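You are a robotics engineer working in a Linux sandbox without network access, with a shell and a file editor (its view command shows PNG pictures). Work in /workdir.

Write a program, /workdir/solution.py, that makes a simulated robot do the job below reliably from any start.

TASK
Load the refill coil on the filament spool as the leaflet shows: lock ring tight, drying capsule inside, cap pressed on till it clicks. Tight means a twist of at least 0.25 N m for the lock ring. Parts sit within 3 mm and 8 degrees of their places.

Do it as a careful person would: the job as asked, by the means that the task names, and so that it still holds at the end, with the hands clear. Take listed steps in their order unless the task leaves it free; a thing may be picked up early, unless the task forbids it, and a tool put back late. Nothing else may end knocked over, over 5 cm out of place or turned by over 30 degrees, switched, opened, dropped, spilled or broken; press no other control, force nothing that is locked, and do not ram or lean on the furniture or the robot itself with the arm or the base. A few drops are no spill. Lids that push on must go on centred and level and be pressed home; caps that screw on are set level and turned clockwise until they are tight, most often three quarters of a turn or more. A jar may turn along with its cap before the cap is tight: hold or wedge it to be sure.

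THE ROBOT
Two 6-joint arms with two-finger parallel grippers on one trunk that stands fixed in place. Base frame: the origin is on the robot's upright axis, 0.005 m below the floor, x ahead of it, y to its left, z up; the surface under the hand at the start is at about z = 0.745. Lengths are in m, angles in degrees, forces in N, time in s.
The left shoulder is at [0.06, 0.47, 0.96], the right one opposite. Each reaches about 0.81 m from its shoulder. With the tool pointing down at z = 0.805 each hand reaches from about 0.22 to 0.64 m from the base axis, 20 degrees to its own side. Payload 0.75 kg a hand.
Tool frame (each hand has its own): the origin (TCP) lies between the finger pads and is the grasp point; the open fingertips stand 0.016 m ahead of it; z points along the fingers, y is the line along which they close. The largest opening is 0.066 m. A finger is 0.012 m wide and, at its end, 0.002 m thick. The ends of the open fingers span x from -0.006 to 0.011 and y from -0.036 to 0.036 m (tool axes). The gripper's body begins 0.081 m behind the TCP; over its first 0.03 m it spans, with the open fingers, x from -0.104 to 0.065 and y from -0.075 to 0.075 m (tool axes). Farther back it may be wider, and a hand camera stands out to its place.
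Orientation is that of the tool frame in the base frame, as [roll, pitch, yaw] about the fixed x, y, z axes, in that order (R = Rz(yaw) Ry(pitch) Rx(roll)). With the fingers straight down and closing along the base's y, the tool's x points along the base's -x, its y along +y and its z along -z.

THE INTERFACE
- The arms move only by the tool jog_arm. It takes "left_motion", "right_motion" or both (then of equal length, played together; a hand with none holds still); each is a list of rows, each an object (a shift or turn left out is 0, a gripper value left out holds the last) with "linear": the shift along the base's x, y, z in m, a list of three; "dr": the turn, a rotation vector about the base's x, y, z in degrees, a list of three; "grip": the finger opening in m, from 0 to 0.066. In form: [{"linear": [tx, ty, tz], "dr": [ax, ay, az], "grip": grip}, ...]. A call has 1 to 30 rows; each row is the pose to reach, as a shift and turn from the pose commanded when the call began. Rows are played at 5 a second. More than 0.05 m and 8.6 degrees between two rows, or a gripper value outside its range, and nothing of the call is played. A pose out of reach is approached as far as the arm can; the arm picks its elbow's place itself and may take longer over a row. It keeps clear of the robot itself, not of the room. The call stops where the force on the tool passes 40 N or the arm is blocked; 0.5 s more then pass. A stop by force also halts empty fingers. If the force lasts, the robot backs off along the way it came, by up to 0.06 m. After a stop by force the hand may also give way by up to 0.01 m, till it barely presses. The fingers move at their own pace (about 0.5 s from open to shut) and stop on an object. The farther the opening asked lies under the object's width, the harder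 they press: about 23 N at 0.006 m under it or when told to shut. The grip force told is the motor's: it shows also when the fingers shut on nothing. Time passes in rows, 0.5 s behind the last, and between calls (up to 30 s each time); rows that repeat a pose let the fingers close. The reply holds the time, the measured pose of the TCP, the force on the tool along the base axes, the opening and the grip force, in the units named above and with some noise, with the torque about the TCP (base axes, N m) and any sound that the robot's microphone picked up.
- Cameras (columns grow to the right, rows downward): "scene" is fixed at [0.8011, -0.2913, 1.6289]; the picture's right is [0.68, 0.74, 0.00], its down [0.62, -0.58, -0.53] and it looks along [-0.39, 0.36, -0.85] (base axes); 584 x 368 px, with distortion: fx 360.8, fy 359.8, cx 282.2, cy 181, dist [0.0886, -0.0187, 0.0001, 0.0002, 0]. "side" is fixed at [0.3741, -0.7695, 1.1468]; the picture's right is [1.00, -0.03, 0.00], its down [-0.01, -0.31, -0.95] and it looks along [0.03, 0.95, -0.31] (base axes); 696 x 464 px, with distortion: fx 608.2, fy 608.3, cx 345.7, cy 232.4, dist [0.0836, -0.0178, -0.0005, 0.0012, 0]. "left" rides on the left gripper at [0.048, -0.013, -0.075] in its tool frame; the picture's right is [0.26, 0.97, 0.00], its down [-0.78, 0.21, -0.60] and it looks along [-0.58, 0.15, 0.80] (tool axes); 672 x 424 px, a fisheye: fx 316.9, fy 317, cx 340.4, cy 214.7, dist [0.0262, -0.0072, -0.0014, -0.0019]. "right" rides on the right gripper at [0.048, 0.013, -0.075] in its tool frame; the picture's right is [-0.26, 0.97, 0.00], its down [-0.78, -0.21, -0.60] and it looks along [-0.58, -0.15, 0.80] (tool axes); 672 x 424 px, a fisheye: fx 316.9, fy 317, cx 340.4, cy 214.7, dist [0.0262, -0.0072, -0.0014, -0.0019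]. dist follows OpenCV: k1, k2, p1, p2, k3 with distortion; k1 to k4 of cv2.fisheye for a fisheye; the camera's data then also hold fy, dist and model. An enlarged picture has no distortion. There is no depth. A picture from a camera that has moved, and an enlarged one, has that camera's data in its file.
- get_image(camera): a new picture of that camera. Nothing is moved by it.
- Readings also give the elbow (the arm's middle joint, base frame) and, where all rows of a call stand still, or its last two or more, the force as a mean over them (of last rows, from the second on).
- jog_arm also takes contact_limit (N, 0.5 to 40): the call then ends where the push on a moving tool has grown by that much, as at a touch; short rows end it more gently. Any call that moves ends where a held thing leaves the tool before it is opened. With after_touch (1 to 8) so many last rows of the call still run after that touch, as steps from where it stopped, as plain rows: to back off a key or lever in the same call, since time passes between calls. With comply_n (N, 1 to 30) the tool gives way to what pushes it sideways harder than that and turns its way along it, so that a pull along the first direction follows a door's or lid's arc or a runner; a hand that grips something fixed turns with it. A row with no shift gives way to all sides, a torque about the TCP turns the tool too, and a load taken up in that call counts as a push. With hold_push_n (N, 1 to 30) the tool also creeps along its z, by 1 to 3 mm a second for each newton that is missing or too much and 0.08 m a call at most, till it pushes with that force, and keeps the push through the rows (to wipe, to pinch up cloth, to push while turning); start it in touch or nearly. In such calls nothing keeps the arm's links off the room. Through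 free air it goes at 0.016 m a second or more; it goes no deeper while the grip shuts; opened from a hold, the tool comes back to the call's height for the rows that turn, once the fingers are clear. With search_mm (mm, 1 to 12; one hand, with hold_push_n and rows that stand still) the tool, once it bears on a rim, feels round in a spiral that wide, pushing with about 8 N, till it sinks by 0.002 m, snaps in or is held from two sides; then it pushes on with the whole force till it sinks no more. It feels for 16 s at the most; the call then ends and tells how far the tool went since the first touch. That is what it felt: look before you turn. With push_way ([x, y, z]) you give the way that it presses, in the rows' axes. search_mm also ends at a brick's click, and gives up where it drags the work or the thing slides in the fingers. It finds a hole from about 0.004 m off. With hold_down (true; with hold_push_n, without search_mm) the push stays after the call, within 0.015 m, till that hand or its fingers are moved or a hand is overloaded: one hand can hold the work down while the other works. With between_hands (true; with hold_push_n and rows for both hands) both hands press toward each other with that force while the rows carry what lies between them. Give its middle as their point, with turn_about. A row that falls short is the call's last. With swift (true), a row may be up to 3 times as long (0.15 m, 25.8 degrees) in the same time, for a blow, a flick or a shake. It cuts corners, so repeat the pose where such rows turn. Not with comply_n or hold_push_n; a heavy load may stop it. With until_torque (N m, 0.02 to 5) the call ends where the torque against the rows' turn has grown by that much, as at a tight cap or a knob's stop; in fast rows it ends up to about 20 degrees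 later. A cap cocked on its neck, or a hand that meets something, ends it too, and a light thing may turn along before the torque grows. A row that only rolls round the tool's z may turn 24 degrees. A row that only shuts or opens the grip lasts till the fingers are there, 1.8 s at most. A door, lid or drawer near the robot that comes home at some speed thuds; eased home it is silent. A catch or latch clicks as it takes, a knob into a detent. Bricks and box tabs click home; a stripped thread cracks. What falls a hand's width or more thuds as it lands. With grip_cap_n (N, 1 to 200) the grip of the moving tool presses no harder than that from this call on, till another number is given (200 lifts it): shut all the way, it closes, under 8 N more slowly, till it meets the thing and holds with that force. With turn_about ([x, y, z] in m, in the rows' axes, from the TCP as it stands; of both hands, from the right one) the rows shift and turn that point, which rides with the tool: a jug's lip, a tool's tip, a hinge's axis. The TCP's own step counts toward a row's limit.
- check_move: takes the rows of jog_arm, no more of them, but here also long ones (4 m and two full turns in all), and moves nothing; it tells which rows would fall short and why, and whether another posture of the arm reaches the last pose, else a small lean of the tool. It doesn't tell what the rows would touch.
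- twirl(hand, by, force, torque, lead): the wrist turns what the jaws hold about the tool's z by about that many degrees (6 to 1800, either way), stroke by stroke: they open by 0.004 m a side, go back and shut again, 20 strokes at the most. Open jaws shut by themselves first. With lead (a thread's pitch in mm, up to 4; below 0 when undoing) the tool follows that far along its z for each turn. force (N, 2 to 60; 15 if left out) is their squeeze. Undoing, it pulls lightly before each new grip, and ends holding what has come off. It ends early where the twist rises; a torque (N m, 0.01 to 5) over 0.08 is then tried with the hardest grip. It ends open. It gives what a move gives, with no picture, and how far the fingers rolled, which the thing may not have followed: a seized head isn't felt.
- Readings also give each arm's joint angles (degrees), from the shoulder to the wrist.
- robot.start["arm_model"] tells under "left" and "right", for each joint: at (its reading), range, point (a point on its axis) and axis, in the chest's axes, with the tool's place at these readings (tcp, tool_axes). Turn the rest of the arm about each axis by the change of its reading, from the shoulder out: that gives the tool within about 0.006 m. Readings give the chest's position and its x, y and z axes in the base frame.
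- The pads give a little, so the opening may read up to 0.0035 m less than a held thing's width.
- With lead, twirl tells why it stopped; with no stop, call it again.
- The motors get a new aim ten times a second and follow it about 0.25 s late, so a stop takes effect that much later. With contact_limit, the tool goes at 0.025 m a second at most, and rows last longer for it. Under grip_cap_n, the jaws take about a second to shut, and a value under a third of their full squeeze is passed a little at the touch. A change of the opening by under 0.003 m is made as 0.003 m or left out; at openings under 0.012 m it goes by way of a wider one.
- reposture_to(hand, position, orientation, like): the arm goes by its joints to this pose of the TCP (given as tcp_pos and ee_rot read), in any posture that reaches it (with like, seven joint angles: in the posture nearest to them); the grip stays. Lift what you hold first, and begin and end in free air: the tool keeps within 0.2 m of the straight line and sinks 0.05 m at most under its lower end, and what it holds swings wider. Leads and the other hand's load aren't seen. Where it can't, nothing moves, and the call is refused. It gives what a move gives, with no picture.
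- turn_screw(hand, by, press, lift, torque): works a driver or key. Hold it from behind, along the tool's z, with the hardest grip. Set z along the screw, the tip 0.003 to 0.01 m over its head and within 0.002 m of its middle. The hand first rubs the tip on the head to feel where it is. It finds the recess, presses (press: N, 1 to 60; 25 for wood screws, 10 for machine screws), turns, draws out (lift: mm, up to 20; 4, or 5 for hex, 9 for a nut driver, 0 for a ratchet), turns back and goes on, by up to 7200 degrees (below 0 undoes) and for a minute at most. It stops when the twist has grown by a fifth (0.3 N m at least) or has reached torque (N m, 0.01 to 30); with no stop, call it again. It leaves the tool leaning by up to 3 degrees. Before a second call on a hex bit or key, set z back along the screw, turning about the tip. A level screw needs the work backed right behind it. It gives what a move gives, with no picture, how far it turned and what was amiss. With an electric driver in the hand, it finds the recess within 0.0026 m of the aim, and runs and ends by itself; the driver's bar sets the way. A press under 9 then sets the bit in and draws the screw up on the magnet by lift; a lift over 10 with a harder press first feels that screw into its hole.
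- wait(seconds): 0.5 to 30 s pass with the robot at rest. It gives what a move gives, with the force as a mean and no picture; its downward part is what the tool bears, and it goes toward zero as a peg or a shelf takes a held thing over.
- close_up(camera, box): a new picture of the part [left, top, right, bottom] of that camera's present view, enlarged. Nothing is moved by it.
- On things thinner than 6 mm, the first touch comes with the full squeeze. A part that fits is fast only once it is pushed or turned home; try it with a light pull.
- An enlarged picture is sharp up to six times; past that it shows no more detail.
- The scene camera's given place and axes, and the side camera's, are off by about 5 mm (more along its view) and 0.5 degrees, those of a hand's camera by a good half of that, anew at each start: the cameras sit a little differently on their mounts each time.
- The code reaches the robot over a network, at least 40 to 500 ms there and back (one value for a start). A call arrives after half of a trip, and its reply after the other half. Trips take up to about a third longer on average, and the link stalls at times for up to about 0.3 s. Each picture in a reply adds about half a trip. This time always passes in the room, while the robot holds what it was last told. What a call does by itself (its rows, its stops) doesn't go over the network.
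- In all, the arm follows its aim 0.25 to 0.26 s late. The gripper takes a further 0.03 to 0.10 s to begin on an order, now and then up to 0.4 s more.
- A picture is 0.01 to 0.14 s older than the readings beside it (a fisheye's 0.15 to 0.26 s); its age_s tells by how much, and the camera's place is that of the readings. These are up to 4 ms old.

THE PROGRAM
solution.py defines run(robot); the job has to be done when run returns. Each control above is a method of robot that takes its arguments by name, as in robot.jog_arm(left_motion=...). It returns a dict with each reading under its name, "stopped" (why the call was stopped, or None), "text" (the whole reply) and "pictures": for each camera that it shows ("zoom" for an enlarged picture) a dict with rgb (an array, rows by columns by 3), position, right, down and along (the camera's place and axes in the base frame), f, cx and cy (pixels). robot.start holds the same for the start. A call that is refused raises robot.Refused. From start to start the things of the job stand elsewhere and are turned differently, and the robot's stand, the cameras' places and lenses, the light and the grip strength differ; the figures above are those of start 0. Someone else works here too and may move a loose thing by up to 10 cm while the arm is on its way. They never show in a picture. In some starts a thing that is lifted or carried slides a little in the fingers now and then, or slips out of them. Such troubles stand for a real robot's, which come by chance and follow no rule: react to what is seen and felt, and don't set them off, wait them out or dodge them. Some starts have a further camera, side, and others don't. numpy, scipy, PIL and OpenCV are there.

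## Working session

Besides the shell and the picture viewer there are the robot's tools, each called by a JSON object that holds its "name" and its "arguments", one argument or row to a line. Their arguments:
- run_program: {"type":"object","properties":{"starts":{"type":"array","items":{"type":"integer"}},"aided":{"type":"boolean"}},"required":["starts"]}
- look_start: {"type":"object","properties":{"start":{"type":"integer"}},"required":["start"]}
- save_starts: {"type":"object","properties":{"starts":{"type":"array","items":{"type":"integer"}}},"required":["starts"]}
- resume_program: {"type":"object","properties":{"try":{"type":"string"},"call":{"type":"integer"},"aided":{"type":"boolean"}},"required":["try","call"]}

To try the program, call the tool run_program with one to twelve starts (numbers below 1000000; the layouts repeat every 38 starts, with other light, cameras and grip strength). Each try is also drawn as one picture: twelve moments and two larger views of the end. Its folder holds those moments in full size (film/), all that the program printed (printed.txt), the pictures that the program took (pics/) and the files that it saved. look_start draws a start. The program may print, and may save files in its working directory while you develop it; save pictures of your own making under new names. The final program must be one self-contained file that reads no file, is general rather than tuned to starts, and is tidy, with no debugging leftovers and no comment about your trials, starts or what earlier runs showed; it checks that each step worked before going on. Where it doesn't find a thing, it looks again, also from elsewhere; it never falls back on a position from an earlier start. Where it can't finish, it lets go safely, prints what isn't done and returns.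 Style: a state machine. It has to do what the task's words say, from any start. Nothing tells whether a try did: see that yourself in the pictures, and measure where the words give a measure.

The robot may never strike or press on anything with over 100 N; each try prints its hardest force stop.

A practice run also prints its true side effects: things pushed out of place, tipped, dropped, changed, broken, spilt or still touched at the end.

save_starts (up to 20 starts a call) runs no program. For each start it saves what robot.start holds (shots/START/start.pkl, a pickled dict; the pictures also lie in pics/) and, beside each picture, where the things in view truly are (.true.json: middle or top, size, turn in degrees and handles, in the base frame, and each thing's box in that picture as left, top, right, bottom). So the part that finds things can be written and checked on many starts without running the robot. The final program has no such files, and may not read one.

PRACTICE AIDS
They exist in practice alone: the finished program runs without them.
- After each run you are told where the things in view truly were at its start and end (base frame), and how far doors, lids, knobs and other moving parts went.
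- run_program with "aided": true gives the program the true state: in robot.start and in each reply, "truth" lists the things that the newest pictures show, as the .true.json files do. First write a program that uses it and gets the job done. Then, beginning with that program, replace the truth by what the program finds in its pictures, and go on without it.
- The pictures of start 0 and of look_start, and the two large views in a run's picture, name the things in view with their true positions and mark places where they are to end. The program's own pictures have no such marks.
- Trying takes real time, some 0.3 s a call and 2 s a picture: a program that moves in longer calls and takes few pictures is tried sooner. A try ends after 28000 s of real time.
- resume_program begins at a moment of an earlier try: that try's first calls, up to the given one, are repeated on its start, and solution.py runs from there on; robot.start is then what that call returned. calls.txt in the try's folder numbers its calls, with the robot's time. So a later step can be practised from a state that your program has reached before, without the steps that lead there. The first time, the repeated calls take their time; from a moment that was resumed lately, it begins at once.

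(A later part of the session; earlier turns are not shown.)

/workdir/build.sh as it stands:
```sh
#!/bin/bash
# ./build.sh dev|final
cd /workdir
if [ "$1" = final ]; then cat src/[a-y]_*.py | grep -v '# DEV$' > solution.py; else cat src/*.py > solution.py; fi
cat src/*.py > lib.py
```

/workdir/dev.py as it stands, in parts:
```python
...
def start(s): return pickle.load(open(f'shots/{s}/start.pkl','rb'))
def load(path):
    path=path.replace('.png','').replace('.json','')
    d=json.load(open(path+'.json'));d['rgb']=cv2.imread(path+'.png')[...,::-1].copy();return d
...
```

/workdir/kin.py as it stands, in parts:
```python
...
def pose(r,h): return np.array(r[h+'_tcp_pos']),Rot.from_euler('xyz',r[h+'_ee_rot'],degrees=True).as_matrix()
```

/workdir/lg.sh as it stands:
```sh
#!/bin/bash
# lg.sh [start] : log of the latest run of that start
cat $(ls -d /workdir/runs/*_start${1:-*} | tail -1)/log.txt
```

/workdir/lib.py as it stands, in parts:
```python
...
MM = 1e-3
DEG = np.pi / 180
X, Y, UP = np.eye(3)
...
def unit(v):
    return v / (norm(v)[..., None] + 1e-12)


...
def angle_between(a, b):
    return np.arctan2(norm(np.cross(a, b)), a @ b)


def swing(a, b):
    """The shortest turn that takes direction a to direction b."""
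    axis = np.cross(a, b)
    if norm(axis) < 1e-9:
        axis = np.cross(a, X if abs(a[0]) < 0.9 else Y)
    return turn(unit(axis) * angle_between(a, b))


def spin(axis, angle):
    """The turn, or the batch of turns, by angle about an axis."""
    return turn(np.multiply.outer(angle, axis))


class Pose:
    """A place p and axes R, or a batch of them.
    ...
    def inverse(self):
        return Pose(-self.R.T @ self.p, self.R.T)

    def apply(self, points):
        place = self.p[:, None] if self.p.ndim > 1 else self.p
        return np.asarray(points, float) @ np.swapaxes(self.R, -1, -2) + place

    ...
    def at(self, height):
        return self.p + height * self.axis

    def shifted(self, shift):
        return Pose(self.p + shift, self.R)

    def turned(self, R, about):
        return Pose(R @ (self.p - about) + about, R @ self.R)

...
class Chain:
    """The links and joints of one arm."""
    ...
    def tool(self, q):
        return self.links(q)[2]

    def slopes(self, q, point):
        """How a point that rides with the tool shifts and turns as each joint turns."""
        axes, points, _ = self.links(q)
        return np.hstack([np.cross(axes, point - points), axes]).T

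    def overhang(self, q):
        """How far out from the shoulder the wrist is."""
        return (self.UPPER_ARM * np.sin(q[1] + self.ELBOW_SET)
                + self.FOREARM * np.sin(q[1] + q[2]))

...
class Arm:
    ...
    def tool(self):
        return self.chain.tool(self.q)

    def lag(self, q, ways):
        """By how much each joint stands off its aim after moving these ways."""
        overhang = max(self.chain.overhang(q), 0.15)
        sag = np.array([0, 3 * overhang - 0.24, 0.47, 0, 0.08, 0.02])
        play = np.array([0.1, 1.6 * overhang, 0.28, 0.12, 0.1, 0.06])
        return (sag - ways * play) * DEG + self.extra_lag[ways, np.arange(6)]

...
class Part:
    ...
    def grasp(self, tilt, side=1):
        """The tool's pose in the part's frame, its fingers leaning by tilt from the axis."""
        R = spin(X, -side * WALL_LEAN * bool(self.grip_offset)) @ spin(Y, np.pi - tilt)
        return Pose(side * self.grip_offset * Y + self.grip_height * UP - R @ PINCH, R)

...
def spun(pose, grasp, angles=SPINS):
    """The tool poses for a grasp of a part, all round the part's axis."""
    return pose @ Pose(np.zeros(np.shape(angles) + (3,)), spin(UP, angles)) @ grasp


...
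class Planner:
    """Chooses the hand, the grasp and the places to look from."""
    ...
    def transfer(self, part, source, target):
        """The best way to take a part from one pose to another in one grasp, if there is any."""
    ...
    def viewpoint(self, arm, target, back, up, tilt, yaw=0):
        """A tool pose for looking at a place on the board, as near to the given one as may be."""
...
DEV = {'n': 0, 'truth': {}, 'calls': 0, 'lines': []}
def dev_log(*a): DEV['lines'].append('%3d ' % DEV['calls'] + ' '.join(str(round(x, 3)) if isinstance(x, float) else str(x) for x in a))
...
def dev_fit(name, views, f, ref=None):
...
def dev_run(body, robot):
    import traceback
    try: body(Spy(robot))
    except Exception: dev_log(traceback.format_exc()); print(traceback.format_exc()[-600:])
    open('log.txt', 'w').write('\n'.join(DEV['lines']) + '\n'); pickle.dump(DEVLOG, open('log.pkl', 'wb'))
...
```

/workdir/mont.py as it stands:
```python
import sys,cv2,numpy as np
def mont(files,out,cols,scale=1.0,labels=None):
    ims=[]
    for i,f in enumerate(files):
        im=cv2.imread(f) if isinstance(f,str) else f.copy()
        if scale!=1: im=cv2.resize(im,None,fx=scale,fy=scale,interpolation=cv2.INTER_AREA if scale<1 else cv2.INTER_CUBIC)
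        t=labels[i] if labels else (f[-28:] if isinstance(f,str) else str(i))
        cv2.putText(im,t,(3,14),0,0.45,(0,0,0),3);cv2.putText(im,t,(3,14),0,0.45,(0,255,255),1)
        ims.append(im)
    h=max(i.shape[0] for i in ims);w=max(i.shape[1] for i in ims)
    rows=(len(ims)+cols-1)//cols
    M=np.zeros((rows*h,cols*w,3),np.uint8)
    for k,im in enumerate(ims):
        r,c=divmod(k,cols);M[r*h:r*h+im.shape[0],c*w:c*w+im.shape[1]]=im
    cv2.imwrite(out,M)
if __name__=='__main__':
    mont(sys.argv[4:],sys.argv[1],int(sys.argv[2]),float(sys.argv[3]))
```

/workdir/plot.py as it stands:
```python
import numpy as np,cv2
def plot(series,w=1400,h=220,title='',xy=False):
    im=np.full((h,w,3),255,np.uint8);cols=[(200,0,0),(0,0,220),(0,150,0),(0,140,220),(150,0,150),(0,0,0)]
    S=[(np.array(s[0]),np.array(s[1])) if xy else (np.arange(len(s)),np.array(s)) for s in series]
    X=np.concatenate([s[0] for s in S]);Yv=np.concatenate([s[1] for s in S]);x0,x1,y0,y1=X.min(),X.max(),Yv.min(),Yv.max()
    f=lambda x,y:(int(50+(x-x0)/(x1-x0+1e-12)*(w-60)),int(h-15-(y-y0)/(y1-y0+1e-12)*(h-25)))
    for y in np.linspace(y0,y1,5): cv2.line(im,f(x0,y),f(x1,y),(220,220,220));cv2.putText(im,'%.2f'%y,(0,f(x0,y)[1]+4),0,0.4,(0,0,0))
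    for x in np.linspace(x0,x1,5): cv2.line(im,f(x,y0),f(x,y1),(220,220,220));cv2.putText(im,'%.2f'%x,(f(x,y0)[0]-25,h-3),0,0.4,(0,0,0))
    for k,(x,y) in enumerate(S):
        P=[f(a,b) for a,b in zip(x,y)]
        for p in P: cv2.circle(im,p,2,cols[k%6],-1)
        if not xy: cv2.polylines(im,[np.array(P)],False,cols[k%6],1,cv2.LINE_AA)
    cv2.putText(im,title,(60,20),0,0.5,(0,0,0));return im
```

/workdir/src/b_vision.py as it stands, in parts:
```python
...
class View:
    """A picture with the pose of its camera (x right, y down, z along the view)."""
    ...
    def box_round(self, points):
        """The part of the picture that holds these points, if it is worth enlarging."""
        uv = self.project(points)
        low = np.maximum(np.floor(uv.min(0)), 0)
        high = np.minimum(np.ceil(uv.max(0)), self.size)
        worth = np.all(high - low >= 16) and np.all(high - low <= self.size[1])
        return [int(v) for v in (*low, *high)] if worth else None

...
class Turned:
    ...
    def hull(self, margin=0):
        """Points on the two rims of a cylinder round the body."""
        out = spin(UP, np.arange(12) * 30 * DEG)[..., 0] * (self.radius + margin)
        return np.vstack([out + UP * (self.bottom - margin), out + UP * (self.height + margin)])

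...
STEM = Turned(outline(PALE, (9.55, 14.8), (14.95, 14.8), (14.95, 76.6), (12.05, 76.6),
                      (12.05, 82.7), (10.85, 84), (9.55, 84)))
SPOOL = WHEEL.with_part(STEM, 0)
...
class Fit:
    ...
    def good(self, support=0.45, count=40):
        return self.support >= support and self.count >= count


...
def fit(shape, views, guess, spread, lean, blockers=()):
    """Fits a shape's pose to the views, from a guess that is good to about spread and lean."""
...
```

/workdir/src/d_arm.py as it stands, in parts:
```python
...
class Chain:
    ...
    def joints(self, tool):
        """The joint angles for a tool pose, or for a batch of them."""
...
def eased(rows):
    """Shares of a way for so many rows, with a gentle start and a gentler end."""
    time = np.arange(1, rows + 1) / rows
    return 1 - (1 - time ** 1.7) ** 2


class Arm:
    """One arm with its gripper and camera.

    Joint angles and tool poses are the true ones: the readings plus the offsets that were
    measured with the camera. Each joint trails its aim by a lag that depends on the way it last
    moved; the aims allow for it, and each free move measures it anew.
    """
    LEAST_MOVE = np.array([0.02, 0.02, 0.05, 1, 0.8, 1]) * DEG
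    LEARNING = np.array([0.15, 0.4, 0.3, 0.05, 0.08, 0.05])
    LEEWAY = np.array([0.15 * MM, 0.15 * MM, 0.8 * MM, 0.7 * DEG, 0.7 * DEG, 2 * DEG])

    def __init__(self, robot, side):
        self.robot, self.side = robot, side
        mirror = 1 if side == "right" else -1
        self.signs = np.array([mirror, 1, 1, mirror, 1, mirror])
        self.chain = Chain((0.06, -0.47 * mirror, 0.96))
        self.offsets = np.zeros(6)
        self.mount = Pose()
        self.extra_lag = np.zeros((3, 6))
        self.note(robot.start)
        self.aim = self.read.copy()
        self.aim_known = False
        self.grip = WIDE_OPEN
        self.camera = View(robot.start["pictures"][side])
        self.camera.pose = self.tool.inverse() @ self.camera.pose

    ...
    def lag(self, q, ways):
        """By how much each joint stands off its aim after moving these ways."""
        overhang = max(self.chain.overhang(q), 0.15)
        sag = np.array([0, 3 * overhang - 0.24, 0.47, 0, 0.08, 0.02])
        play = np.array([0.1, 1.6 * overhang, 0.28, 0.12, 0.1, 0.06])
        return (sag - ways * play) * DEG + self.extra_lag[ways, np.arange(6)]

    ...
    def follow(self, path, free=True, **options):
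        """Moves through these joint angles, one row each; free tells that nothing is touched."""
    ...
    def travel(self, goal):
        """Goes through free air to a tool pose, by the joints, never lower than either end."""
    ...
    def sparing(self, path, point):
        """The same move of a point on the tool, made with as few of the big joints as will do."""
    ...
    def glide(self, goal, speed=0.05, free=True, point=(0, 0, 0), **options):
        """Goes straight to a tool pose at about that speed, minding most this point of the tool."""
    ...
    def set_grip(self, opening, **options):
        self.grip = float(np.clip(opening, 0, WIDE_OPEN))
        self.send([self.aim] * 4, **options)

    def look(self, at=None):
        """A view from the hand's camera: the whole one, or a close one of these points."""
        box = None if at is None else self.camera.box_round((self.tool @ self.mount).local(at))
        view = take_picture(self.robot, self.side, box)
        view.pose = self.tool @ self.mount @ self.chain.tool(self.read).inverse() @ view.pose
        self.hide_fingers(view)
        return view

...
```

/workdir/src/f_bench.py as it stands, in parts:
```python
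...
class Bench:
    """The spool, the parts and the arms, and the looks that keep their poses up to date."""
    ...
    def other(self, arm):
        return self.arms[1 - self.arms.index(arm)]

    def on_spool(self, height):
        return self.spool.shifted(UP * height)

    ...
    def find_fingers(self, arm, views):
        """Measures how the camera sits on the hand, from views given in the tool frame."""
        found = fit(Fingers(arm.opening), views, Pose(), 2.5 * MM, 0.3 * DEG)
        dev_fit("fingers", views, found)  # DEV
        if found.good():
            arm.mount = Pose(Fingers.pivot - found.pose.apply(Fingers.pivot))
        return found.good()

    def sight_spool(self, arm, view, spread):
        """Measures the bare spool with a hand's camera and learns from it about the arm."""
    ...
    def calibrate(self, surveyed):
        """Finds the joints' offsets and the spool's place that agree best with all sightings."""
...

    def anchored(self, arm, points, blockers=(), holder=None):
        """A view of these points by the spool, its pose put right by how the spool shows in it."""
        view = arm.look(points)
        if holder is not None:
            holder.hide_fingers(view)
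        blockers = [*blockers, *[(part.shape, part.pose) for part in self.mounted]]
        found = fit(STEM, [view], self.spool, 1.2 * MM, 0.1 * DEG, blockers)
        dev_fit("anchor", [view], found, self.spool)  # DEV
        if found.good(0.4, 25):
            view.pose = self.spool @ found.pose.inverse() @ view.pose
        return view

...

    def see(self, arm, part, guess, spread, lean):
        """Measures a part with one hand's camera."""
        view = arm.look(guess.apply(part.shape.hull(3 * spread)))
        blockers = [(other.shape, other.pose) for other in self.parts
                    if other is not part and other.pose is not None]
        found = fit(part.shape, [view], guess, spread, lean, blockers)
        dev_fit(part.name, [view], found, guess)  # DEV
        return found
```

{"name": "run_program", "arguments": {
  "starts": [23],
  "aided": true
}}

```text
start 23: the program ran to its end; ended at 286 s after 148 calls; force stops 0; side effects: none; picture: runs/013_start23/film.png
truly, at the start (base frame, m): refill coil middle [0.49, 0.237, 0.768], turned -176.0 degrees; spool flange middle [0.505, -0.222, 0.76], turned -87.0 degrees; drying capsule middle [0.369, 0.045, 0.782], turned 81.0 degrees; lock ring middle [0.367, -0.025, 0.755], turned 111.0 degrees; stem cap middle [0.277, -0.125, 0.76], turned 113.0 degrees; spool half middle [0.493, -0.027, 0.79], turned -87.0 degrees; work board middle [0.448, -0.03, 0.751], turned -87.0 degrees
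truly, at the end (base frame, m): refill coil middle [0.493, -0.026, 0.772], turned -173.0 degrees; spool flange middle [0.493, -0.027, 0.797], turned -63.0 degrees; drying capsule middle [0.369, 0.045, 0.782], turned 81.0 degrees; lock ring middle [0.493, -0.027, 0.824], turned 78.0 degrees; stem cap middle [0.277, -0.125, 0.76], turned 113.0 degrees
```

```bash
cd /workdir && ./lg.sh | sed -n '/==/,$p' | cut -c1-170
```

```text
 40 == refill coil left 0.62 tilt 26.658 [-16.    29.54 109.02 -38.88  23.77  24.29] [-44.25  50.84  65.23  -4.48  37.49 -34.53]
 42   f019 refill coil sup 0.88 n 507 err 0.12/0.10 p [ 5.05 -4.37  1.38] lean [0.01 0.13] T [0.49, 0.237, 0.768] 0 -176.0
 44   f020 refill coil sup 0.85 n 469 err 0.07/0.08 p [-0.17  0.01 -0.16] lean [0.03 0.11] T [0.49, 0.237, 0.768] 0 -176.0
 45    above miss [1.33 0.56 4.95] F [ 0.36 -0.09  1.22] T [ 0.01  0.1  -0.05] w 48.0
 46    at miss [0.98 0.02 1.58] F [0.59 0.02 1.51] T [ 0.05 -0.01  0.01] w 48.0
 47    shut miss [0.69 1.29 0.71] F [-0.43  0.12  1.93] T [ 0.07 -0.06 -0.1 ] w 38.2
 48    lift miss [-2.28  3.05 95.88] F [ 0.66 -0.37 -7.22] T [ 0.19 -0.13  0.05] w 38.2
 49   f021 refill coil sup 0.93 n 333 err 0.08/0.07 p [ 1.2  -3.82  2.89] lean [0.88 4.18] T [0.487, 0.239, 0.865] 4 -176.0
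 52    h92 miss [-0.89  2.12 -4.7 ] F [-1.66  1.68 -3.09] T [ 0.28  0.07 -0.04] w 38.2
 53   f022 anchor sup 0.31 n 12 err 1.19/0.10 p [ 0.49 -0.62  0.82] lean [ 0. -0.]
 54   f023 anchor sup 0.49 n 39 err 1.06/0.10 p [-0.23 -0.63 -0.53] lean [ 0. -0.]
 54   f024 refill coil on spool sup 0.78 n 656 err 0.04/0.05 p [-2.28  4.42 87.64] lean [ 0.62 -1.23] T [0.491, -0.023, 0.855] 1 -174.0
 55    h87 miss [-1.15  2.07 -6.26] F [-4.33  4.34 -3.48] T [ 0.2  -0.08 -0.04] w 38.2
 56   f025 anchor sup 0.46 n 26 err 1.13/0.10 p [-0.11 -0.49  0.16] lean [ 0. -0.]
 57   f026 anchor sup 0.54 n 37 err 1.06/0.10 p [-0.23 -0.57 -0.55] lean [ 0. -0.]
 57   f027 refill coil on spool sup 0.82 n 699 err 0.04/0.04 p [-1.4   3.68 79.57] lean [ 0.62 -1.12] T [0.491, -0.024, 0.847] 1 -174.0
 58    h19 miss [-0.15  2.05 -3.97] F [ 1.16 -0.59 -1.88] T [0.17 0.02 0.03] w 38.2
 59   f028 anchor sup 0.81 n 29 err 1.20/0.10 p [-0.09 -0.1   0.  ] lean [0. 0.]
 60   f029 anchor sup 0.75 n 157 err 0.73/0.10 p [-0.12 -0.63 -0.41] lean [-0.    0.01]
 60   f030 refill coil on spool sup 0.77 n 627 err 0.04/0.06 p [-1.97  1.9  14.77] lean [ 0.54 -0.31] T [0.491, -0.025, 0.783] 0 -175.0
 61    h9 miss [-0.57  1.66 -2.87] F [-2.86  2.56 -1.61] T [0.32 0.08 0.04] w 37.4
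 62   f031 anchor sup 0.79 n 31 err 1.19/0.10 p [-0.33  0.39 -0.1 ] lean [-0. -0.]
 63   f032 anchor sup 0.71 n 147 err 0.73/0.10 p [-0.35 -0.46 -0.36] lean [-0.01  0.03]
 63   f033 refill coil on spool sup 0.77 n 637 err 0.04/0.05 p [0.01 0.72 7.34] lean [-0.93  2.15] T [0.492, -0.025, 0.775] 2 -174.0
 64    h4 miss [1.4  0.65 0.64] F [-5.32  5.04 -1.22] T [ 0.   -0.11 -0.08] w 37.4
 65   f034 anchor sup 0.80 n 33 err 1.13/0.10 p [-0.28  0.22 -0.08] lean [-0. -0.]
 66   f035 anchor sup 0.73 n 140 err 0.73/0.10 p [-0.34 -0.55 -0.24] lean [-0.01  0.02]
 66   f036 refill coil on spool sup 0.74 n 623 err 0.04/0.06 p [0.79 0.79 4.51] lean [ 0.12 -0.13] T [0.493, -0.026, 0.772] 0 -173.0
 67    open miss [ 1.87 -0.99  2.98] F [-3.92  4.16  0.69] T [-0.06 -0.02  0.02] w 48.4
 69   f037 anchor sup 0.74 n 258 err 0.21/0.09 p [-0.13 -0.35  0.31] lean [-0.07 -0.06]
 70   f038 anchor sup 0.76 n 235 err 0.56/0.10 p [-0.29 -0.58 -0.37] lean [-0.01  0.01]
 70   f039 refill coil on spool sup 0.80 n 839 err 0.03/0.05 p [0.56 0.59 4.46] lean [ 0.33 -0.1 ] T [0.493, -0.026, 0.772] 0 -173.0
 73 == spool flange right 0.293 tilt 20.0 [29.   34.93 97.62  0.74 27.46 -1.6 ] [44.86 50.01 59.77  2.28 50.32 -6.29]
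 75   f040 spool flange sup 0.72 n 528 err 0.15/0.14 p [-1.62 -2.    0.8 ] lean [0.03 0.07] T [0.505, -0.222, 0.76] 0 -87.0
 77   f041 spool flange sup 0.67 n 376 err 0.14/0.13 p [ 0.52 -0.18 -0.34] lean [0.13 0.12] T [0.505, -0.222, 0.76] 0 -87.0
 78    above miss [ 0.89 -0.11  6.78] F [-0.24 -0.2   1.76] T [-0.07  0.11 -0.01] w 66.0
 79    at miss [ 0.01 -0.82  0.81] F [-1.3  -0.77  1.27] T [-0.03  0.09 -0.03] w 66.0
 80    shut miss [ 0.1  -0.92  0.71] F [-1.65 -1.46  2.64] T [-0.1   0.09 -0.03] w 49.1
 81    lift miss [ -0.83  -1.59 102.56] F [ 1.3   0.89 -3.03] T [ 0.03  0.   -0.01] w 49.1
 82   f042 spool flange sup 0.76 n 412 err 0.09/0.11 p [ 0.79 -0.3   0.04] lean [0.4  0.25] T [0.505, -0.223, 0.862] 0 -86.0
 85    h92 miss [-0.31  0.17  1.06] F [-0.31 -0.36  0.29] T [-0.07  0.1   0.02] w 49.1
 86   f043 anchor sup 0.71 n 76 err 0.76/0.10 p [-0.67  1.13  0.01] lean [-0.01 -0.01]
 87   f044 anchor sup 0.20 n 3 err 1.20/0.10 p [-0.12  0.15  0.01] lean [ 0. -0.]
 87   f045 spool flange on spool sup 0.63 n 765 err 0.06/0.05 p [-0.81 -0.62 93.14] lean [0.06 0.38] T [0.492, -0.028, 0.854] 0 -66.0
 88    h87 miss [-0.11  0.34  0.44] F [-0.21 -0.29  0.68] T [-0.05  0.09  0.  ] w 49.1
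 89   f046 anchor sup 0.81 n 79 err 0.80/0.10 p [-0.57  1.04 -0.  ] lean [ 0. -0.]
 90   f047 anchor sup 0.55 n 18 err 1.14/0.10 p [0.07 0.36 0.43] lean [0. 0.]
 90   f048 spool flange on spool sup 0.57 n 692 err 0.06/0.06 p [-0.01  0.34 87.59] lean [-0.09  0.35] T [0.493, -0.027, 0.848] 0 -66.0
 91    h81 miss [-0.76 -1.46 -0.75] F [-1.68 -1.69 -0.2 ] T [-0.08 -0.03  0.  ] w 49.1
 92   f049 anchor sup 0.78 n 31 err 1.20/0.10 p [-0.34  0.77  0.  ] lean [-0. -0.]
 93   f050 anchor sup 0.53 n 21 err 1.18/0.10 p [0.17 0.44 0.43] lean [0. 0.]
 93   f051 spool flange on spool sup 0.55 n 656 err 0.07/0.06 p [-1.34 -2.12 79.56] lean [-0.11  0.73] T [0.492, -0.029, 0.84] 1 -67.0
 94    h71 miss [0.31 0.32 6.08] F [-4.35 -4.97  6.43] T [-0.05  0.13  0.01] w 49.1
 95   f052 anchor sup 0.71 n 24 err 1.20/0.10 p [-0.24  0.86  0.  ] lean [-0.01 -0.01]
 96   f053 anchor sup 0.68 n 30 err 1.15/0.10 p [0.35 0.39 0.58] lean [0. 0.]
 96   f054 spool flange on spool sup 0.66 n 784 err 0.06/0.05 p [ 0.9  -0.1  76.14] lean [-0.1   0.48] T [0.494, -0.027, 0.837] 0 -67.0
 97    h36 miss [ 3.37  3.97 28.3 ] F [-13.09 -13.56  24.88] T [-0.21  0.25  0.06] w 49.0
 98   f055 anchor sup 0.41 n 7 err 1.20/0.10 p [0.49 0.41 0.  ] lean [-0. -0.]
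 99   f056 anchor sup 0.53 n 39 err 1.03/0.10 p [0.01 0.47 0.45] lean [0. 0.]
 99   f057 spool flange on spool sup 0.64 n 712 err 0.07/0.05 p [ 0.23  0.16 67.59] lean [5.37 7.6 ] T [0.494, -0.025, 0.829] 9 -65.0
100    open miss [-1.11  1.11  0.04] F [-2.01 -1.82  4.35] T [-0.09  0.04  0.  ] w 66.0
102   f058 anchor sup 0.56 n 30 err 1.18/0.10 p [ 0.48  0.89 -0.65] lean [0. 0.]
103   f059 anchor sup 0.90 n 54 err 1.07/0.10 p [0.7  0.75 0.65] lean [0. 0.]
103   f060 spool flange on spool sup 0.15 n 200 err 0.20/0.18 p [ 1.6   0.87 69.31] lean [4.19 4.85] T [0.493, -0.026, 0.797] 0 -62.0
106 == lock ring right 0.174 tilt 25.0 [ 58.21  39.76  92.62 -18.32  24.85  33.33] [44.69 45.77 66.88  3.32 42.49 -7.26]
108   f061 lock ring sup 0.76 n 273 err 0.25/0.19 p [ 1.37 -1.19 -1.21] lean [-0.06 -0.15] T [0.367, -0.024, 0.755] 0 111.0
110   f062 lock ring sup 0.69 n 303 err 0.10/0.10 p [-0.17 -0.19  0.83] lean [ 0.06 -0.01] T [0.367, -0.024, 0.755] 0 111.0
111    above miss [-0.58 -0.05  5.43] F [-0.24 -0.78  1.55] T [-0.09  0.08 -0.04] w 66.0
112    at miss [-0.14  0.27  0.26] F [-0.25 -0.51  1.55] T [-0.08  0.02 -0.04] w 66.0
113    shut miss [0.57 0.05 0.15] F [-1.9  -1.97  6.06] T [-0.13 -0.14 -0.03] w 51.8
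114    lift miss [ -1.27  -0.31 104.91] F [ 0.65  0.95 -2.71] T [ 0.04 -0.07 -0.01] w 51.8
115   f063 lock ring sup 0.75 n 272 err 0.10/0.10 p [-0.21  0.12  0.14] lean [ 0.27 -0.25] T [0.366, -0.025, 0.86] 0 111.0
118    h92 miss [-0.72 -0.84 -1.58] F [-2.38 -2.95  0.71] T [-0.04  0.11  0.  ] w 51.8
119   f064 anchor sup 0.00 n 0 err 1.20/0.10 p [0. 0. 0.] lean [0. 0.]
120   f065 anchor sup 0.62 n 40 err 1.16/0.10 p [0.32 0.17 0.57] lean [-0. -0.]
120   f066 lock ring on spool sup 0.67 n 383 err 0.03/0.07 p [-1.03 -1.53 89.93] lean [0.5 0.8] T [0.492, -0.029, 0.846] 1 121.0
121    h87 miss [-0.27 -0.76  1.33] F [-1.34 -1.33  0.63] T [-0.04  0.12 -0.07] w 51.8
122   f067 anchor sup 0.00 n 0 err 1.20/0.10 p [0. 0. 0.] lean [0. 0.]
123   f068 anchor sup 0.57 n 43 err 1.08/0.10 p [0.38 0.27 0.58] lean [-0.  0.]
123   f069 lock ring on spool sup 0.66 n 378 err 0.03/0.07 p [-0.26 -0.99 88.06] lean [0.37 0.66] T [0.492, -0.028, 0.844] 1 121.0
124    h81 miss [0.44 0.61 1.  ] F [0.39 0.4  0.95] T [-0.12  0.05  0.02] w 51.8
125   f070 anchor sup 0.00 n 0 err 1.20/0.10 p [ 0.68  0.63 -0.  ] lean [-0. -0.]
126   f071 anchor sup 0.62 n 60 err 0.85/0.10 p [ 0.21 -0.19  0.51] lean [ 0.   -0.01]
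126   f072 lock ring on spool sup 0.66 n 377 err 0.03/0.07 p [ 0.23  0.83 81.79] lean [-0.    0.16] T [0.493, -0.026, 0.838] 0 122.0
127    h71 miss [0.27 0.68 1.41] F [0.38 0.6  1.15] T [-0.1   0.06 -0.01] w 51.8
128   f073 anchor sup 0.17 n 3 err 1.18/0.10 p [ 0.17  0.39 -0.4 ] lean [-0.  0.]
129   f074 anchor sup 0.35 n 35 err 0.78/0.10 p [-0.13  0.01  0.42] lean [0. 0.]
129   f075 lock ring on spool sup 0.54 n 278 err 0.03/0.09 p [ 0.24  0.51 72.38] lean [-0.11  0.23] T [0.493, -0.027, 0.828] 0 122.0
130    h66 miss [0.35 0.11 2.88] F [-1.35 -1.58  5.82] T [-0.1   0.24  0.03] w 51.8
131   f076 anchor sup 0.00 n 0 err 1.20/0.10 p [0.38 0.35 0.  ] lean [0. 0.]
132   f077 anchor sup 0.31 n 31 err 0.75/0.10 p [-0.12 -0.35  0.17] lean [ 0. -0.]
132   f078 lock ring on spool sup 0.52 n 263 err 0.03/0.10 p [ 0.57  0.2  69.05] lean [0.04 0.18] T [0.493, -0.027, 0.825] 0 121.0
133    turn miss [0.24 0.21 3.  ] F [-3.13 -3.69  3.29] T [0.   0.06 0.05] w 51.8
134   f079 anchor sup 0.00 n 0 err 1.20/0.10 p [ 0.07  0.06 -0.  ] lean [0. 0.]
135   f080 anchor sup 0.33 n 34 err 0.74/0.10 p [-0.19  0.22  0.29] lean [ 0. -0.]
135   f081 lock ring on spool sup 0.49 n 240 err 0.04/0.11 p [ 0.36  0.49 69.15] lean [-0.78  0.07] T [0.493, -0.027, 0.825] 0 108.0
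136    turn miss [0.25 0.77 2.75] F [-5.19 -5.77  3.77] T [0.08 0.01 0.09] w 51.8
137   f082 anchor sup 0.00 n 0 err 1.20/0.10 p [ 0.23  0.18 -0.  ] lean [0. 0.]
138   f083 anchor sup 0.35 n 36 err 0.75/0.10 p [-0.45  0.65  0.46] lean [0.   0.01]
138   f084 lock ring on spool sup 0.51 n 254 err 0.04/0.11 p [ 0.33  0.78 69.1 ] lean [-0.81  0.2 ] T [0.493, -0.027, 0.824] 0 93.0
139    turn miss [0.07 1.   2.72] F [-2.51 -4.09  1.58] T [ 0.07 -0.05  0.08] w 51.8
140   f085 anchor sup 0.00 n 0 err 1.20/0.10 p [0.04 0.05 0.  ] lean [-0. -0.]
141   f086 anchor sup 0.36 n 39 err 0.72/0.10 p [-0.61  0.97  0.37] lean [0.   0.01]
141   f087 lock ring on spool sup 0.62 n 286 err 0.05/0.11 p [-0.16  0.76 69.1 ] lean [-0.29 -0.02] T [0.493, -0.027, 0.824] 0 78.0
142    open miss [-0.13  0.7   0.42] F [-2.27 -2.99  0.73] T [0.08 0.   0.04] w 65.8
144   f088 anchor sup 0.48 n 24 err 1.18/0.10 p [ 0.03  0.28 -0.5 ] lean [0. 0.]
145   f089 anchor sup 0.49 n 78 err 0.46/0.10 p [0.01 1.07 0.76] lean [ 0.   -0.01]
145   f090 lock ring on spool sup 0.61 n 478 err 0.03/0.07 p [ 0.01  0.06 68.62] lean [-0.01 -0.1 ] T [0.493, -0.027, 0.824] 0 78.0
```

```bash
cd /workdir && cat > fm.py <<'E'
import sys,glob
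from mont import mont
run=sorted(glob.glob('runs/*_start'+sys.argv[1]))[-1] if '_' not in sys.argv[1] else 'runs/'+sys.argv[1]
mont([run+'/f%03d.jpg'%int(n) for n in sys.argv[4:]],'tmp/m1.png',int(sys.argv[2]),float(sys.argv[3]),['f'+n for n in sys.argv[4:]])
E
python3 fm.py 23 2 0.55 24 33 45 51 66 72 81 90
```

```text
(no output)
```

View /workdir/tmp/m1.png

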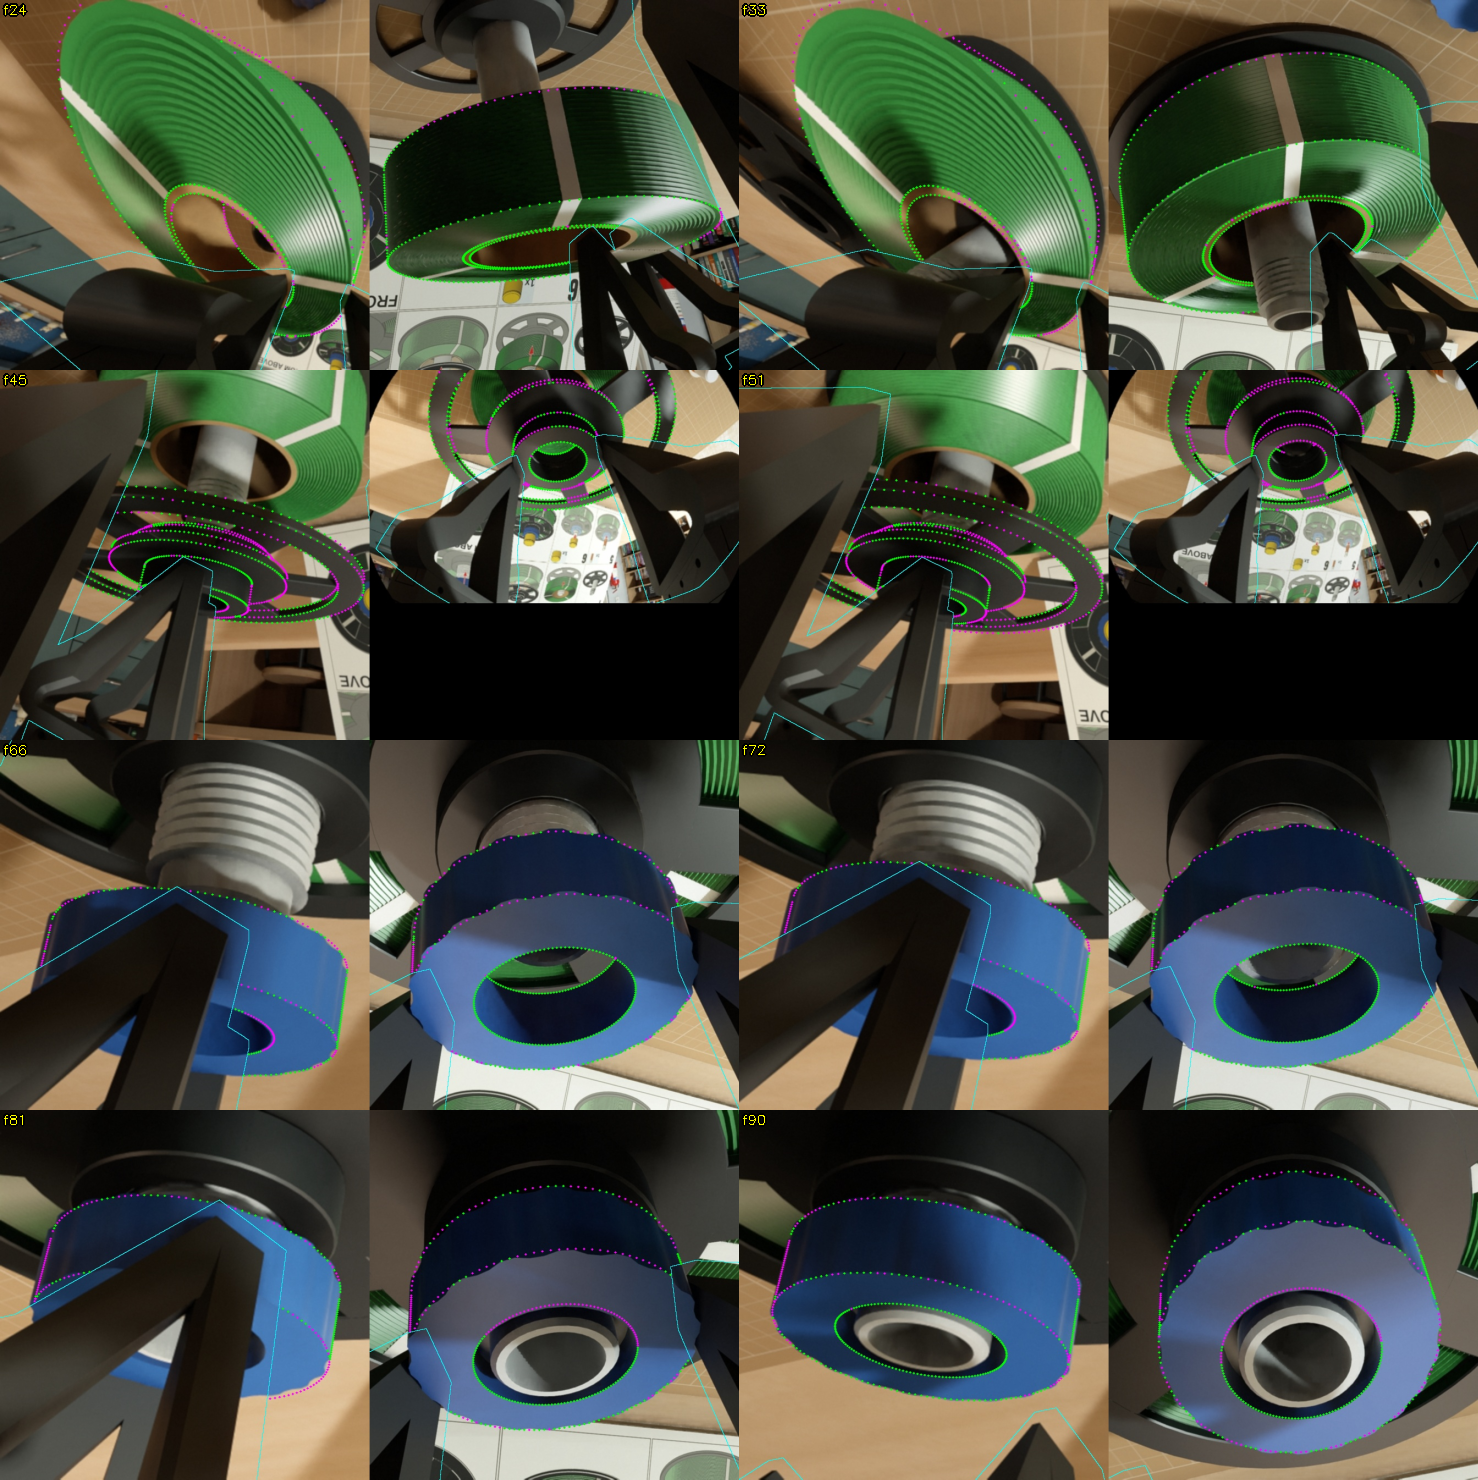

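```bash
cd /workdir && cat > t_kp2.py <<'E'
import sys
from dev import *
from lib import *
from plot import plot
E=[];T=[];D=[]
for run in sys.argv[1:]:
  L=pickle.load(open(run+'/log.pkl','rb'));last={}
  for side,aim,read,off,r,n in L:
    if r['stopped']: break
    c=Chain((0.06,0.47 if side=='left' else -0.47,0.96));F=np.r_[r.get(side+'_mean force',r[side+'_force']),r[side+'_ft_torque']]
    oh=c.overhang(read)
    if side in last and oh>0.4:
        E.append((read-aim)/DEG-[0,3*oh-.24,.47,0,.08,0]);T.append(c.slopes(read,c.tool(read).p).T@F);D.append(aim-last[side])
    last[side]=aim
E,T,D=map(np.array,(E,T,D))
ims=[plot([(T[D[:,j]>0,j],E[D[:,j]>0,j]),(T[D[:,j]<=0,j],E[D[:,j]<=0,j])],w=480,h=330,xy=True,title='j%d lag(deg) vs torque; blue +, red -'%(j+1)) for j in range(6)]
cv2.imwrite('tmp/p.png',np.vstack([np.hstack(ims[:3]),np.hstack(ims[3:])]))
E
python3 t_kp2.py runs/013_start23
```

```text
(no output)
```

View /workdir/tmp/p.png

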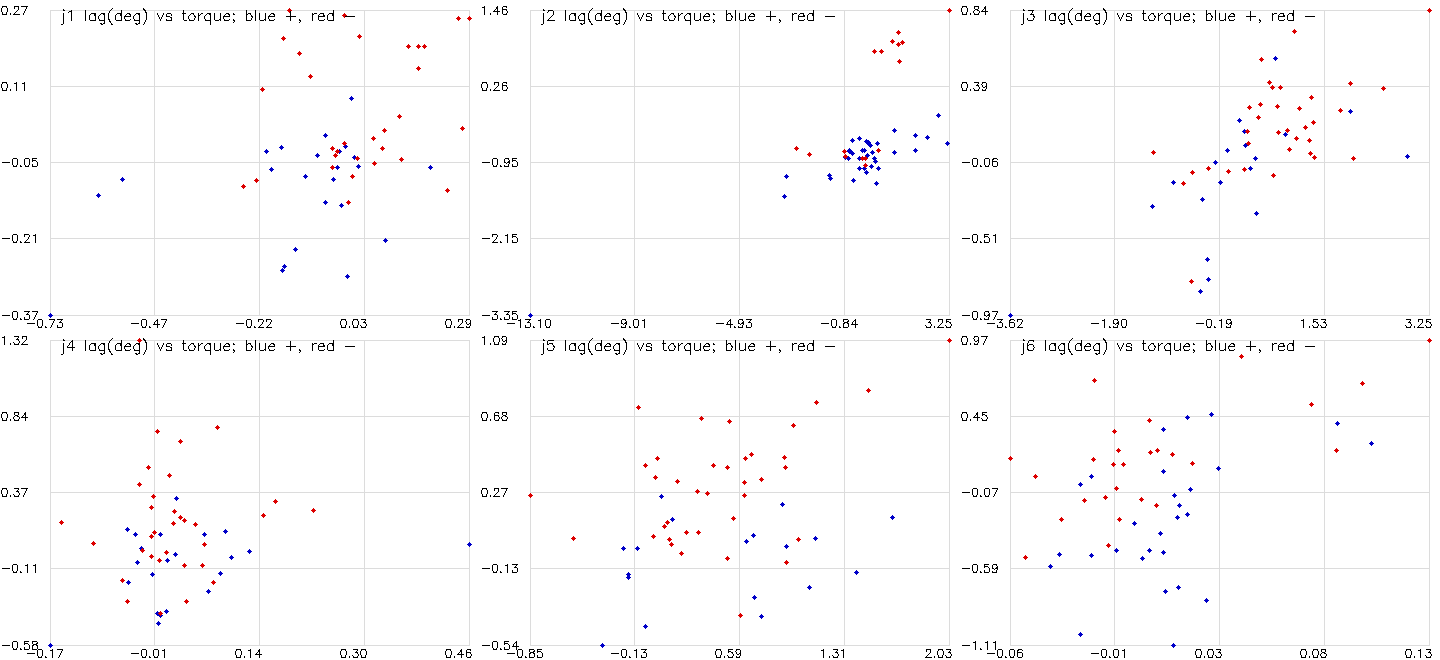

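```bash
cd /workdir && python3 - <<'E'
s=open('src/d_arm.py').read()
s=s.replace("    LEAST_MOVE =","    STIFFNESS = np.array([150, 290, 270, 100, 170, 10])     # N m for each radian\n    LEAST_MOVE =")
s=s.replace("        self.extra_lag = np.zeros((3, 6))\n","        self.extra_lag = np.zeros((3, 6))\n        self.load, self.load_point = 0, np.zeros(3)     # upward force on a point of the tool\n")
s=s.replace("        return (sag - ways * play) * DEG + self.extra_lag[ways, np.arange(6)]","""        torques = self.load * self.chain.slopes(q, self.chain.tool(q).apply(self.load_point))[2]
        return ((sag - ways * play) * DEG + torques / self.STIFFNESS
                + self.extra_lag[ways, np.arange(6)])""")
open('src/d_arm.py','w').write(s)
s=open('src/f_bench.py').read()
a=s.index('    def anchored(');b=s.index('    def see(self')
s=s[:a]+'''    def see_stem(self, arm, blockers=()):
        """The spool's pose as this arm finds it from where it is now."""
        view = arm.look(self.on_spool(0.03).apply(STEM.hull(8 * MM) * (1, 1, 0.7)))
        blockers = [*blockers, *[(part.shape, part.pose) for part in self.mounted]]
        found = fit(STEM, [view], self.spool, 1.0 * MM, 0.1 * DEG, blockers)
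        dev_fit("stem", [view], found, self.spool)  # DEV
        shift = found.pose.at(STEM.height) - self.spool.at(STEM.height)
        return self.spool.shifted(shift) if found.good(0.5, 60) else self.spool

'''+s[b:]
s=s.replace("        found = fit(part.shape, [view], guess, spread, lean, blockers)","        found = fit(part.shape, [view], guess, spread, lean, blockers + [(SPOOL, self.spool)])")
open('src/f_bench.py','w').write(s)
E
cat > src/zz_exp.py <<'E'
def run(robot): dev_run(body,robot)
def body(robot):
    T={t['name']:t for t in robot.start['truth']}
    B=Bench(robot);P=Planner(B)
    sv=B.spool=Pose(np.array(T['spool half']['centre'])-SPOOL.pivot)
    for p in B.parts: p.pose=Pose(np.array(T[p.name]['centre'])-p.shape.pivot)
    def park(arm): arm.travel(Pose(arm.chain.shoulder+[0.3,0,0.02],spin(Y,np.pi-15*DEG)))
    for arm in B.arms: park(arm)
    for arm in B.arms:
        fv=[]
        for k,(back,up,tilt,yaw) in enumerate(((0.15,0.2,10,0),(0.06,0.14,30,-40),(0.06,0.14,30,40),(0.0,0.125,25,0),(0.0,0.115,45,0))):
            arm.travel(P.viewpoint(arm,B.spool.p,back,up,tilt*DEG,yaw*DEG))
            v=arm.look();B.sight_spool(arm,v,(15 if k==0 else 8)*MM)
            v.pose=(arm.tool@arm.mount).inverse()@v.pose;v.clear[:]=1;fv.append(v)
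            if k==2: B.find_fingers(arm,fv)
            B.calibrate(sv)
        park(arm)
    def state(arm,tag,goal): dev_log('  ',tag,'miss',(arm.tool.p-goal.p)/MM,'F',arm.force,'T',arm.torque,'w',arm.opening/MM)
    for part in B.parts:
        tr=P.transfer(part,part.pose,B.on_spool(part.seat));arm=tr.arm;other=B.other(arm)
        dev_log('==',part.name,arm.side,tr.cost,'tilt',angle_between(tr.grasp.axis,-UP)/DEG,arm.chain.joints(tr.pick)/DEG,arm.chain.joints(tr.place)/DEG)
        def grasp_pose():
            ts=spun(part.pose,tr.grasp,np.arange(360)*DEG);return ts[np.einsum('nij,ij->n',ts.R,tr.pick.R).argmax()]
        arm.grip=part.opening
        arm.travel(tr.pick.shifted(-0.1*tr.pick.axis*(1,1,0)+UP*(B.level+0.135-tr.pick.p[2])))
        part.pose=B.see(arm,part,part.pose,8*MM,8*DEG).pose
        arm.glide(grasp_pose().shifted(UP*0.035),0.1)
        part.pose=B.see(arm,part,part.pose,2*MM,2*DEG).pose
        g=grasp_pose();arm.glide(g.shifted(UP*5*MM));arm.glide(g,0.02,free=False);state(arm,'at',g)
        held=arm.tool.inverse()@part.pose
        arm.set_grip(0);arm.load=-3 if part.name=='refill coil' else 0;arm.load_point=held.p
        arm.glide(arm.tool.shifted(UP*(B.carry_level-part.pose.p[2])),0.08);state(arm,'lift',g)
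        f=B.see(arm,part,arm.tool@held,2*MM,4*DEG);held=arm.tool.inverse()@f.pose
        spool=B.spool
        def tool_for(h):
            now=tr.place@held
            return Pose(spool.at(h),swing(now.axis,UP)@now.R)@held.inverse()
        arm.travel(tool_for(B.top+0.025))
        spool=B.see_stem(arm,[(part.shape,arm.tool@held)])
        f=B.see(arm,part,arm.tool@held,2*MM,4*DEG);held=arm.tool.inverse()@f.pose
        def go(h,free=False,off=0):
            g=tool_for(h).shifted(off);arm.glide(g,0.03,free=free,point=held.p);state(arm,'h%.0f'%(h/MM),g);return arm.tool.p[2]-g.p[2]
        go(B.top+0.012,True);go(B.top+0.006,True);base=arm.force[2]
        radial=unit((spool.p-arm.chain.shoulder)*(1,1,0));tang=np.cross(UP,radial)
        end={'lock ring':0.072,'drying capsule':0.07,'stem cap':0.09}.get(part.name,part.seat+0.003)
        for off in (0,0,.7,-.7):
            h=part.entry+0.004;go(h,off=tang*off*MM)
            while h>-0.01:
                h-=0.005;miss=go(h,off=tang*off*MM)
                if miss/0.003+(arm.force[2]-base)/4>2:
                    if h+miss<end: break
                    t=np.linspace(0,1,25)[1:];a=np.sin(np.pi*t)**.5
                    g=tool_for(h+miss-0.004).shifted(tang*off*MM)
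                    path=Pose(g.p+np.outer(2.5*MM*a*np.sin(6*np.pi*t),radial)+np.outer(1.5*MM*a*np.sin(4*np.pi*t),tang),np.tile(g.R,(24,1,1)))
                    arm.follow(arm.sparing(arm.chain.joints(path),g.apply(held.p)),False);state(arm,'wiggled',g)
                    h=h+miss-0.007;miss=go(h,off=tang*off*MM)
                    if miss/0.003+(arm.force[2]-base)/4>2: break
            f=B.see(arm,part,arm.tool@held,2*MM,4*DEG);held=arm.tool.inverse()@f.pose;dev_log('   height',(f.pose.p-spool.p)/MM)
            if h+miss<end: break
        def twist(): return (arm.torque+np.cross(arm.tool.p-spool.p,arm.force))[2]
        def swing_round(a,drop=0,pace=3,**o):
            n=3+int(abs(a)/pace);s=eased(n);R=spin(UP,a*DEG*s)
            now=arm.tool;g=now.shifted((spool.p-now.apply(held.p))*(1,1,0))
            return arm.follow(arm.chain.joints(g.turned(R,spool.p).shifted(np.outer(s,-UP*drop))),False,**o)
        if part.name=='lock ring':
            swing_round(-45,0.003);dev_log('twist',twist(),arm.force)
            for k in range(16):
                arm.set_grip(part.opening)
                g=arm.tool;z=f.pose.p[2]-(arm.tool@held).p[2]
                swing_round(90,-z)
                f=B.see(arm,part,f.pose,1*MM,1*DEG);dev_log('   height',(f.pose.p-spool.p)/MM)
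                arm.set_grip(0)
                if (f.pose.p-spool.p)[2]>0.0625: swing_round(-90,0.001);dev_log('twist',twist(),arm.force)
                else:
                    for i in range(18):
                        swing_round(-5,0);dev_log('twist',twist(),arm.force,(arm.read-arm.aim)/DEG)
                        if twist()>0.5: break
                    if twist()>0.5: break
        if part.name=='stem cap':
            for F in (8,14,20,26,30):
                arm.load=F;go(h+miss-0.003);f=B.see(arm,part,arm.tool@held,2*MM,4*DEG);dev_log('   height',(f.pose.p-spool.p)/MM)
            arm.load=0;go(h+miss)
        arm.load=0
        arm.set_grip(part.opening);state(arm,'open',g)
        arm.glide(arm.tool.shifted(UP*(B.level+0.15-arm.tool.p[2])),0.08)
        f=B.see(arm,part,f.pose,2*MM,2*DEG);dev_log('   final',(f.pose.p-spool.p)/MM);part.pose=f.pose;B.mounted.append(part)
        park(arm)
    v=View(robot.start['pictures']['scene']);robot.close_up(camera='scene',box=v.box_round(B.spool.apply(SPOOL.hull(.02))))
E
./build.sh dev
```

```text
(no output)
```

{"name": "run_program", "arguments": {
  "starts": [23],
  "aided": true
}}

```text
start 23: the program ran to its end; ended at 794 s after 334 calls; force stops 0; side effects: none; picture: runs/014_start23/film.png
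truly, at the start (base frame, m): refill coil middle [0.49, 0.237, 0.768], turned -176.0 degrees; spool flange middle [0.505, -0.222, 0.76], turned -87.0 degrees; drying capsule middle [0.369, 0.045, 0.782], turned 81.0 degrees; lock ring middle [0.367, -0.025, 0.755], turned 111.0 degrees; stem cap middle [0.277, -0.125, 0.76], turned 113.0 degrees; spool half middle [0.493, -0.027, 0.79], turned -87.0 degrees; work board middle [0.448, -0.03, 0.751], turned -87.0 degrees
truly, at the end (base frame, m): refill coil middle [0.434, -0.067, 0.772], turned 165.0 degrees; spool flange middle [0.434, -0.067, 0.797], turned -86.0 degrees; drying capsule middle [0.491, -0.028, 0.831], turned 72.0 degrees; lock ring middle [0.434, -0.067, 0.816], turned 125.0 degrees; stem cap middle [0.277, -0.125, 0.759], turned 113.0 degrees; spool half middle [0.434, -0.067, 0.79], turned -108.0 degrees; work board middle [0.449, -0.029, 0.751], turned -87.0 degrees
^^^^^^^^^^^^^^^^^^^^^^^^^^^^^^^^^^^^^^^^^^^^^^^^^^^^^^^^
  File "solution.py", line 648, in follow
    played = self.send(aims + 2 * aims[-1:], **options)
  File "solution.py", line 631, in send
    reply = self.robot.jog_arm(**{f"{self.side}_motion": rows}, **options)
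  File "solution.py", line 1015, in call
    r = getattr(s.robot, name)(**kw)
           ~~~~~~~~~~~~^^
Refused: row 1 steps farther than a row can; nothing moved
```

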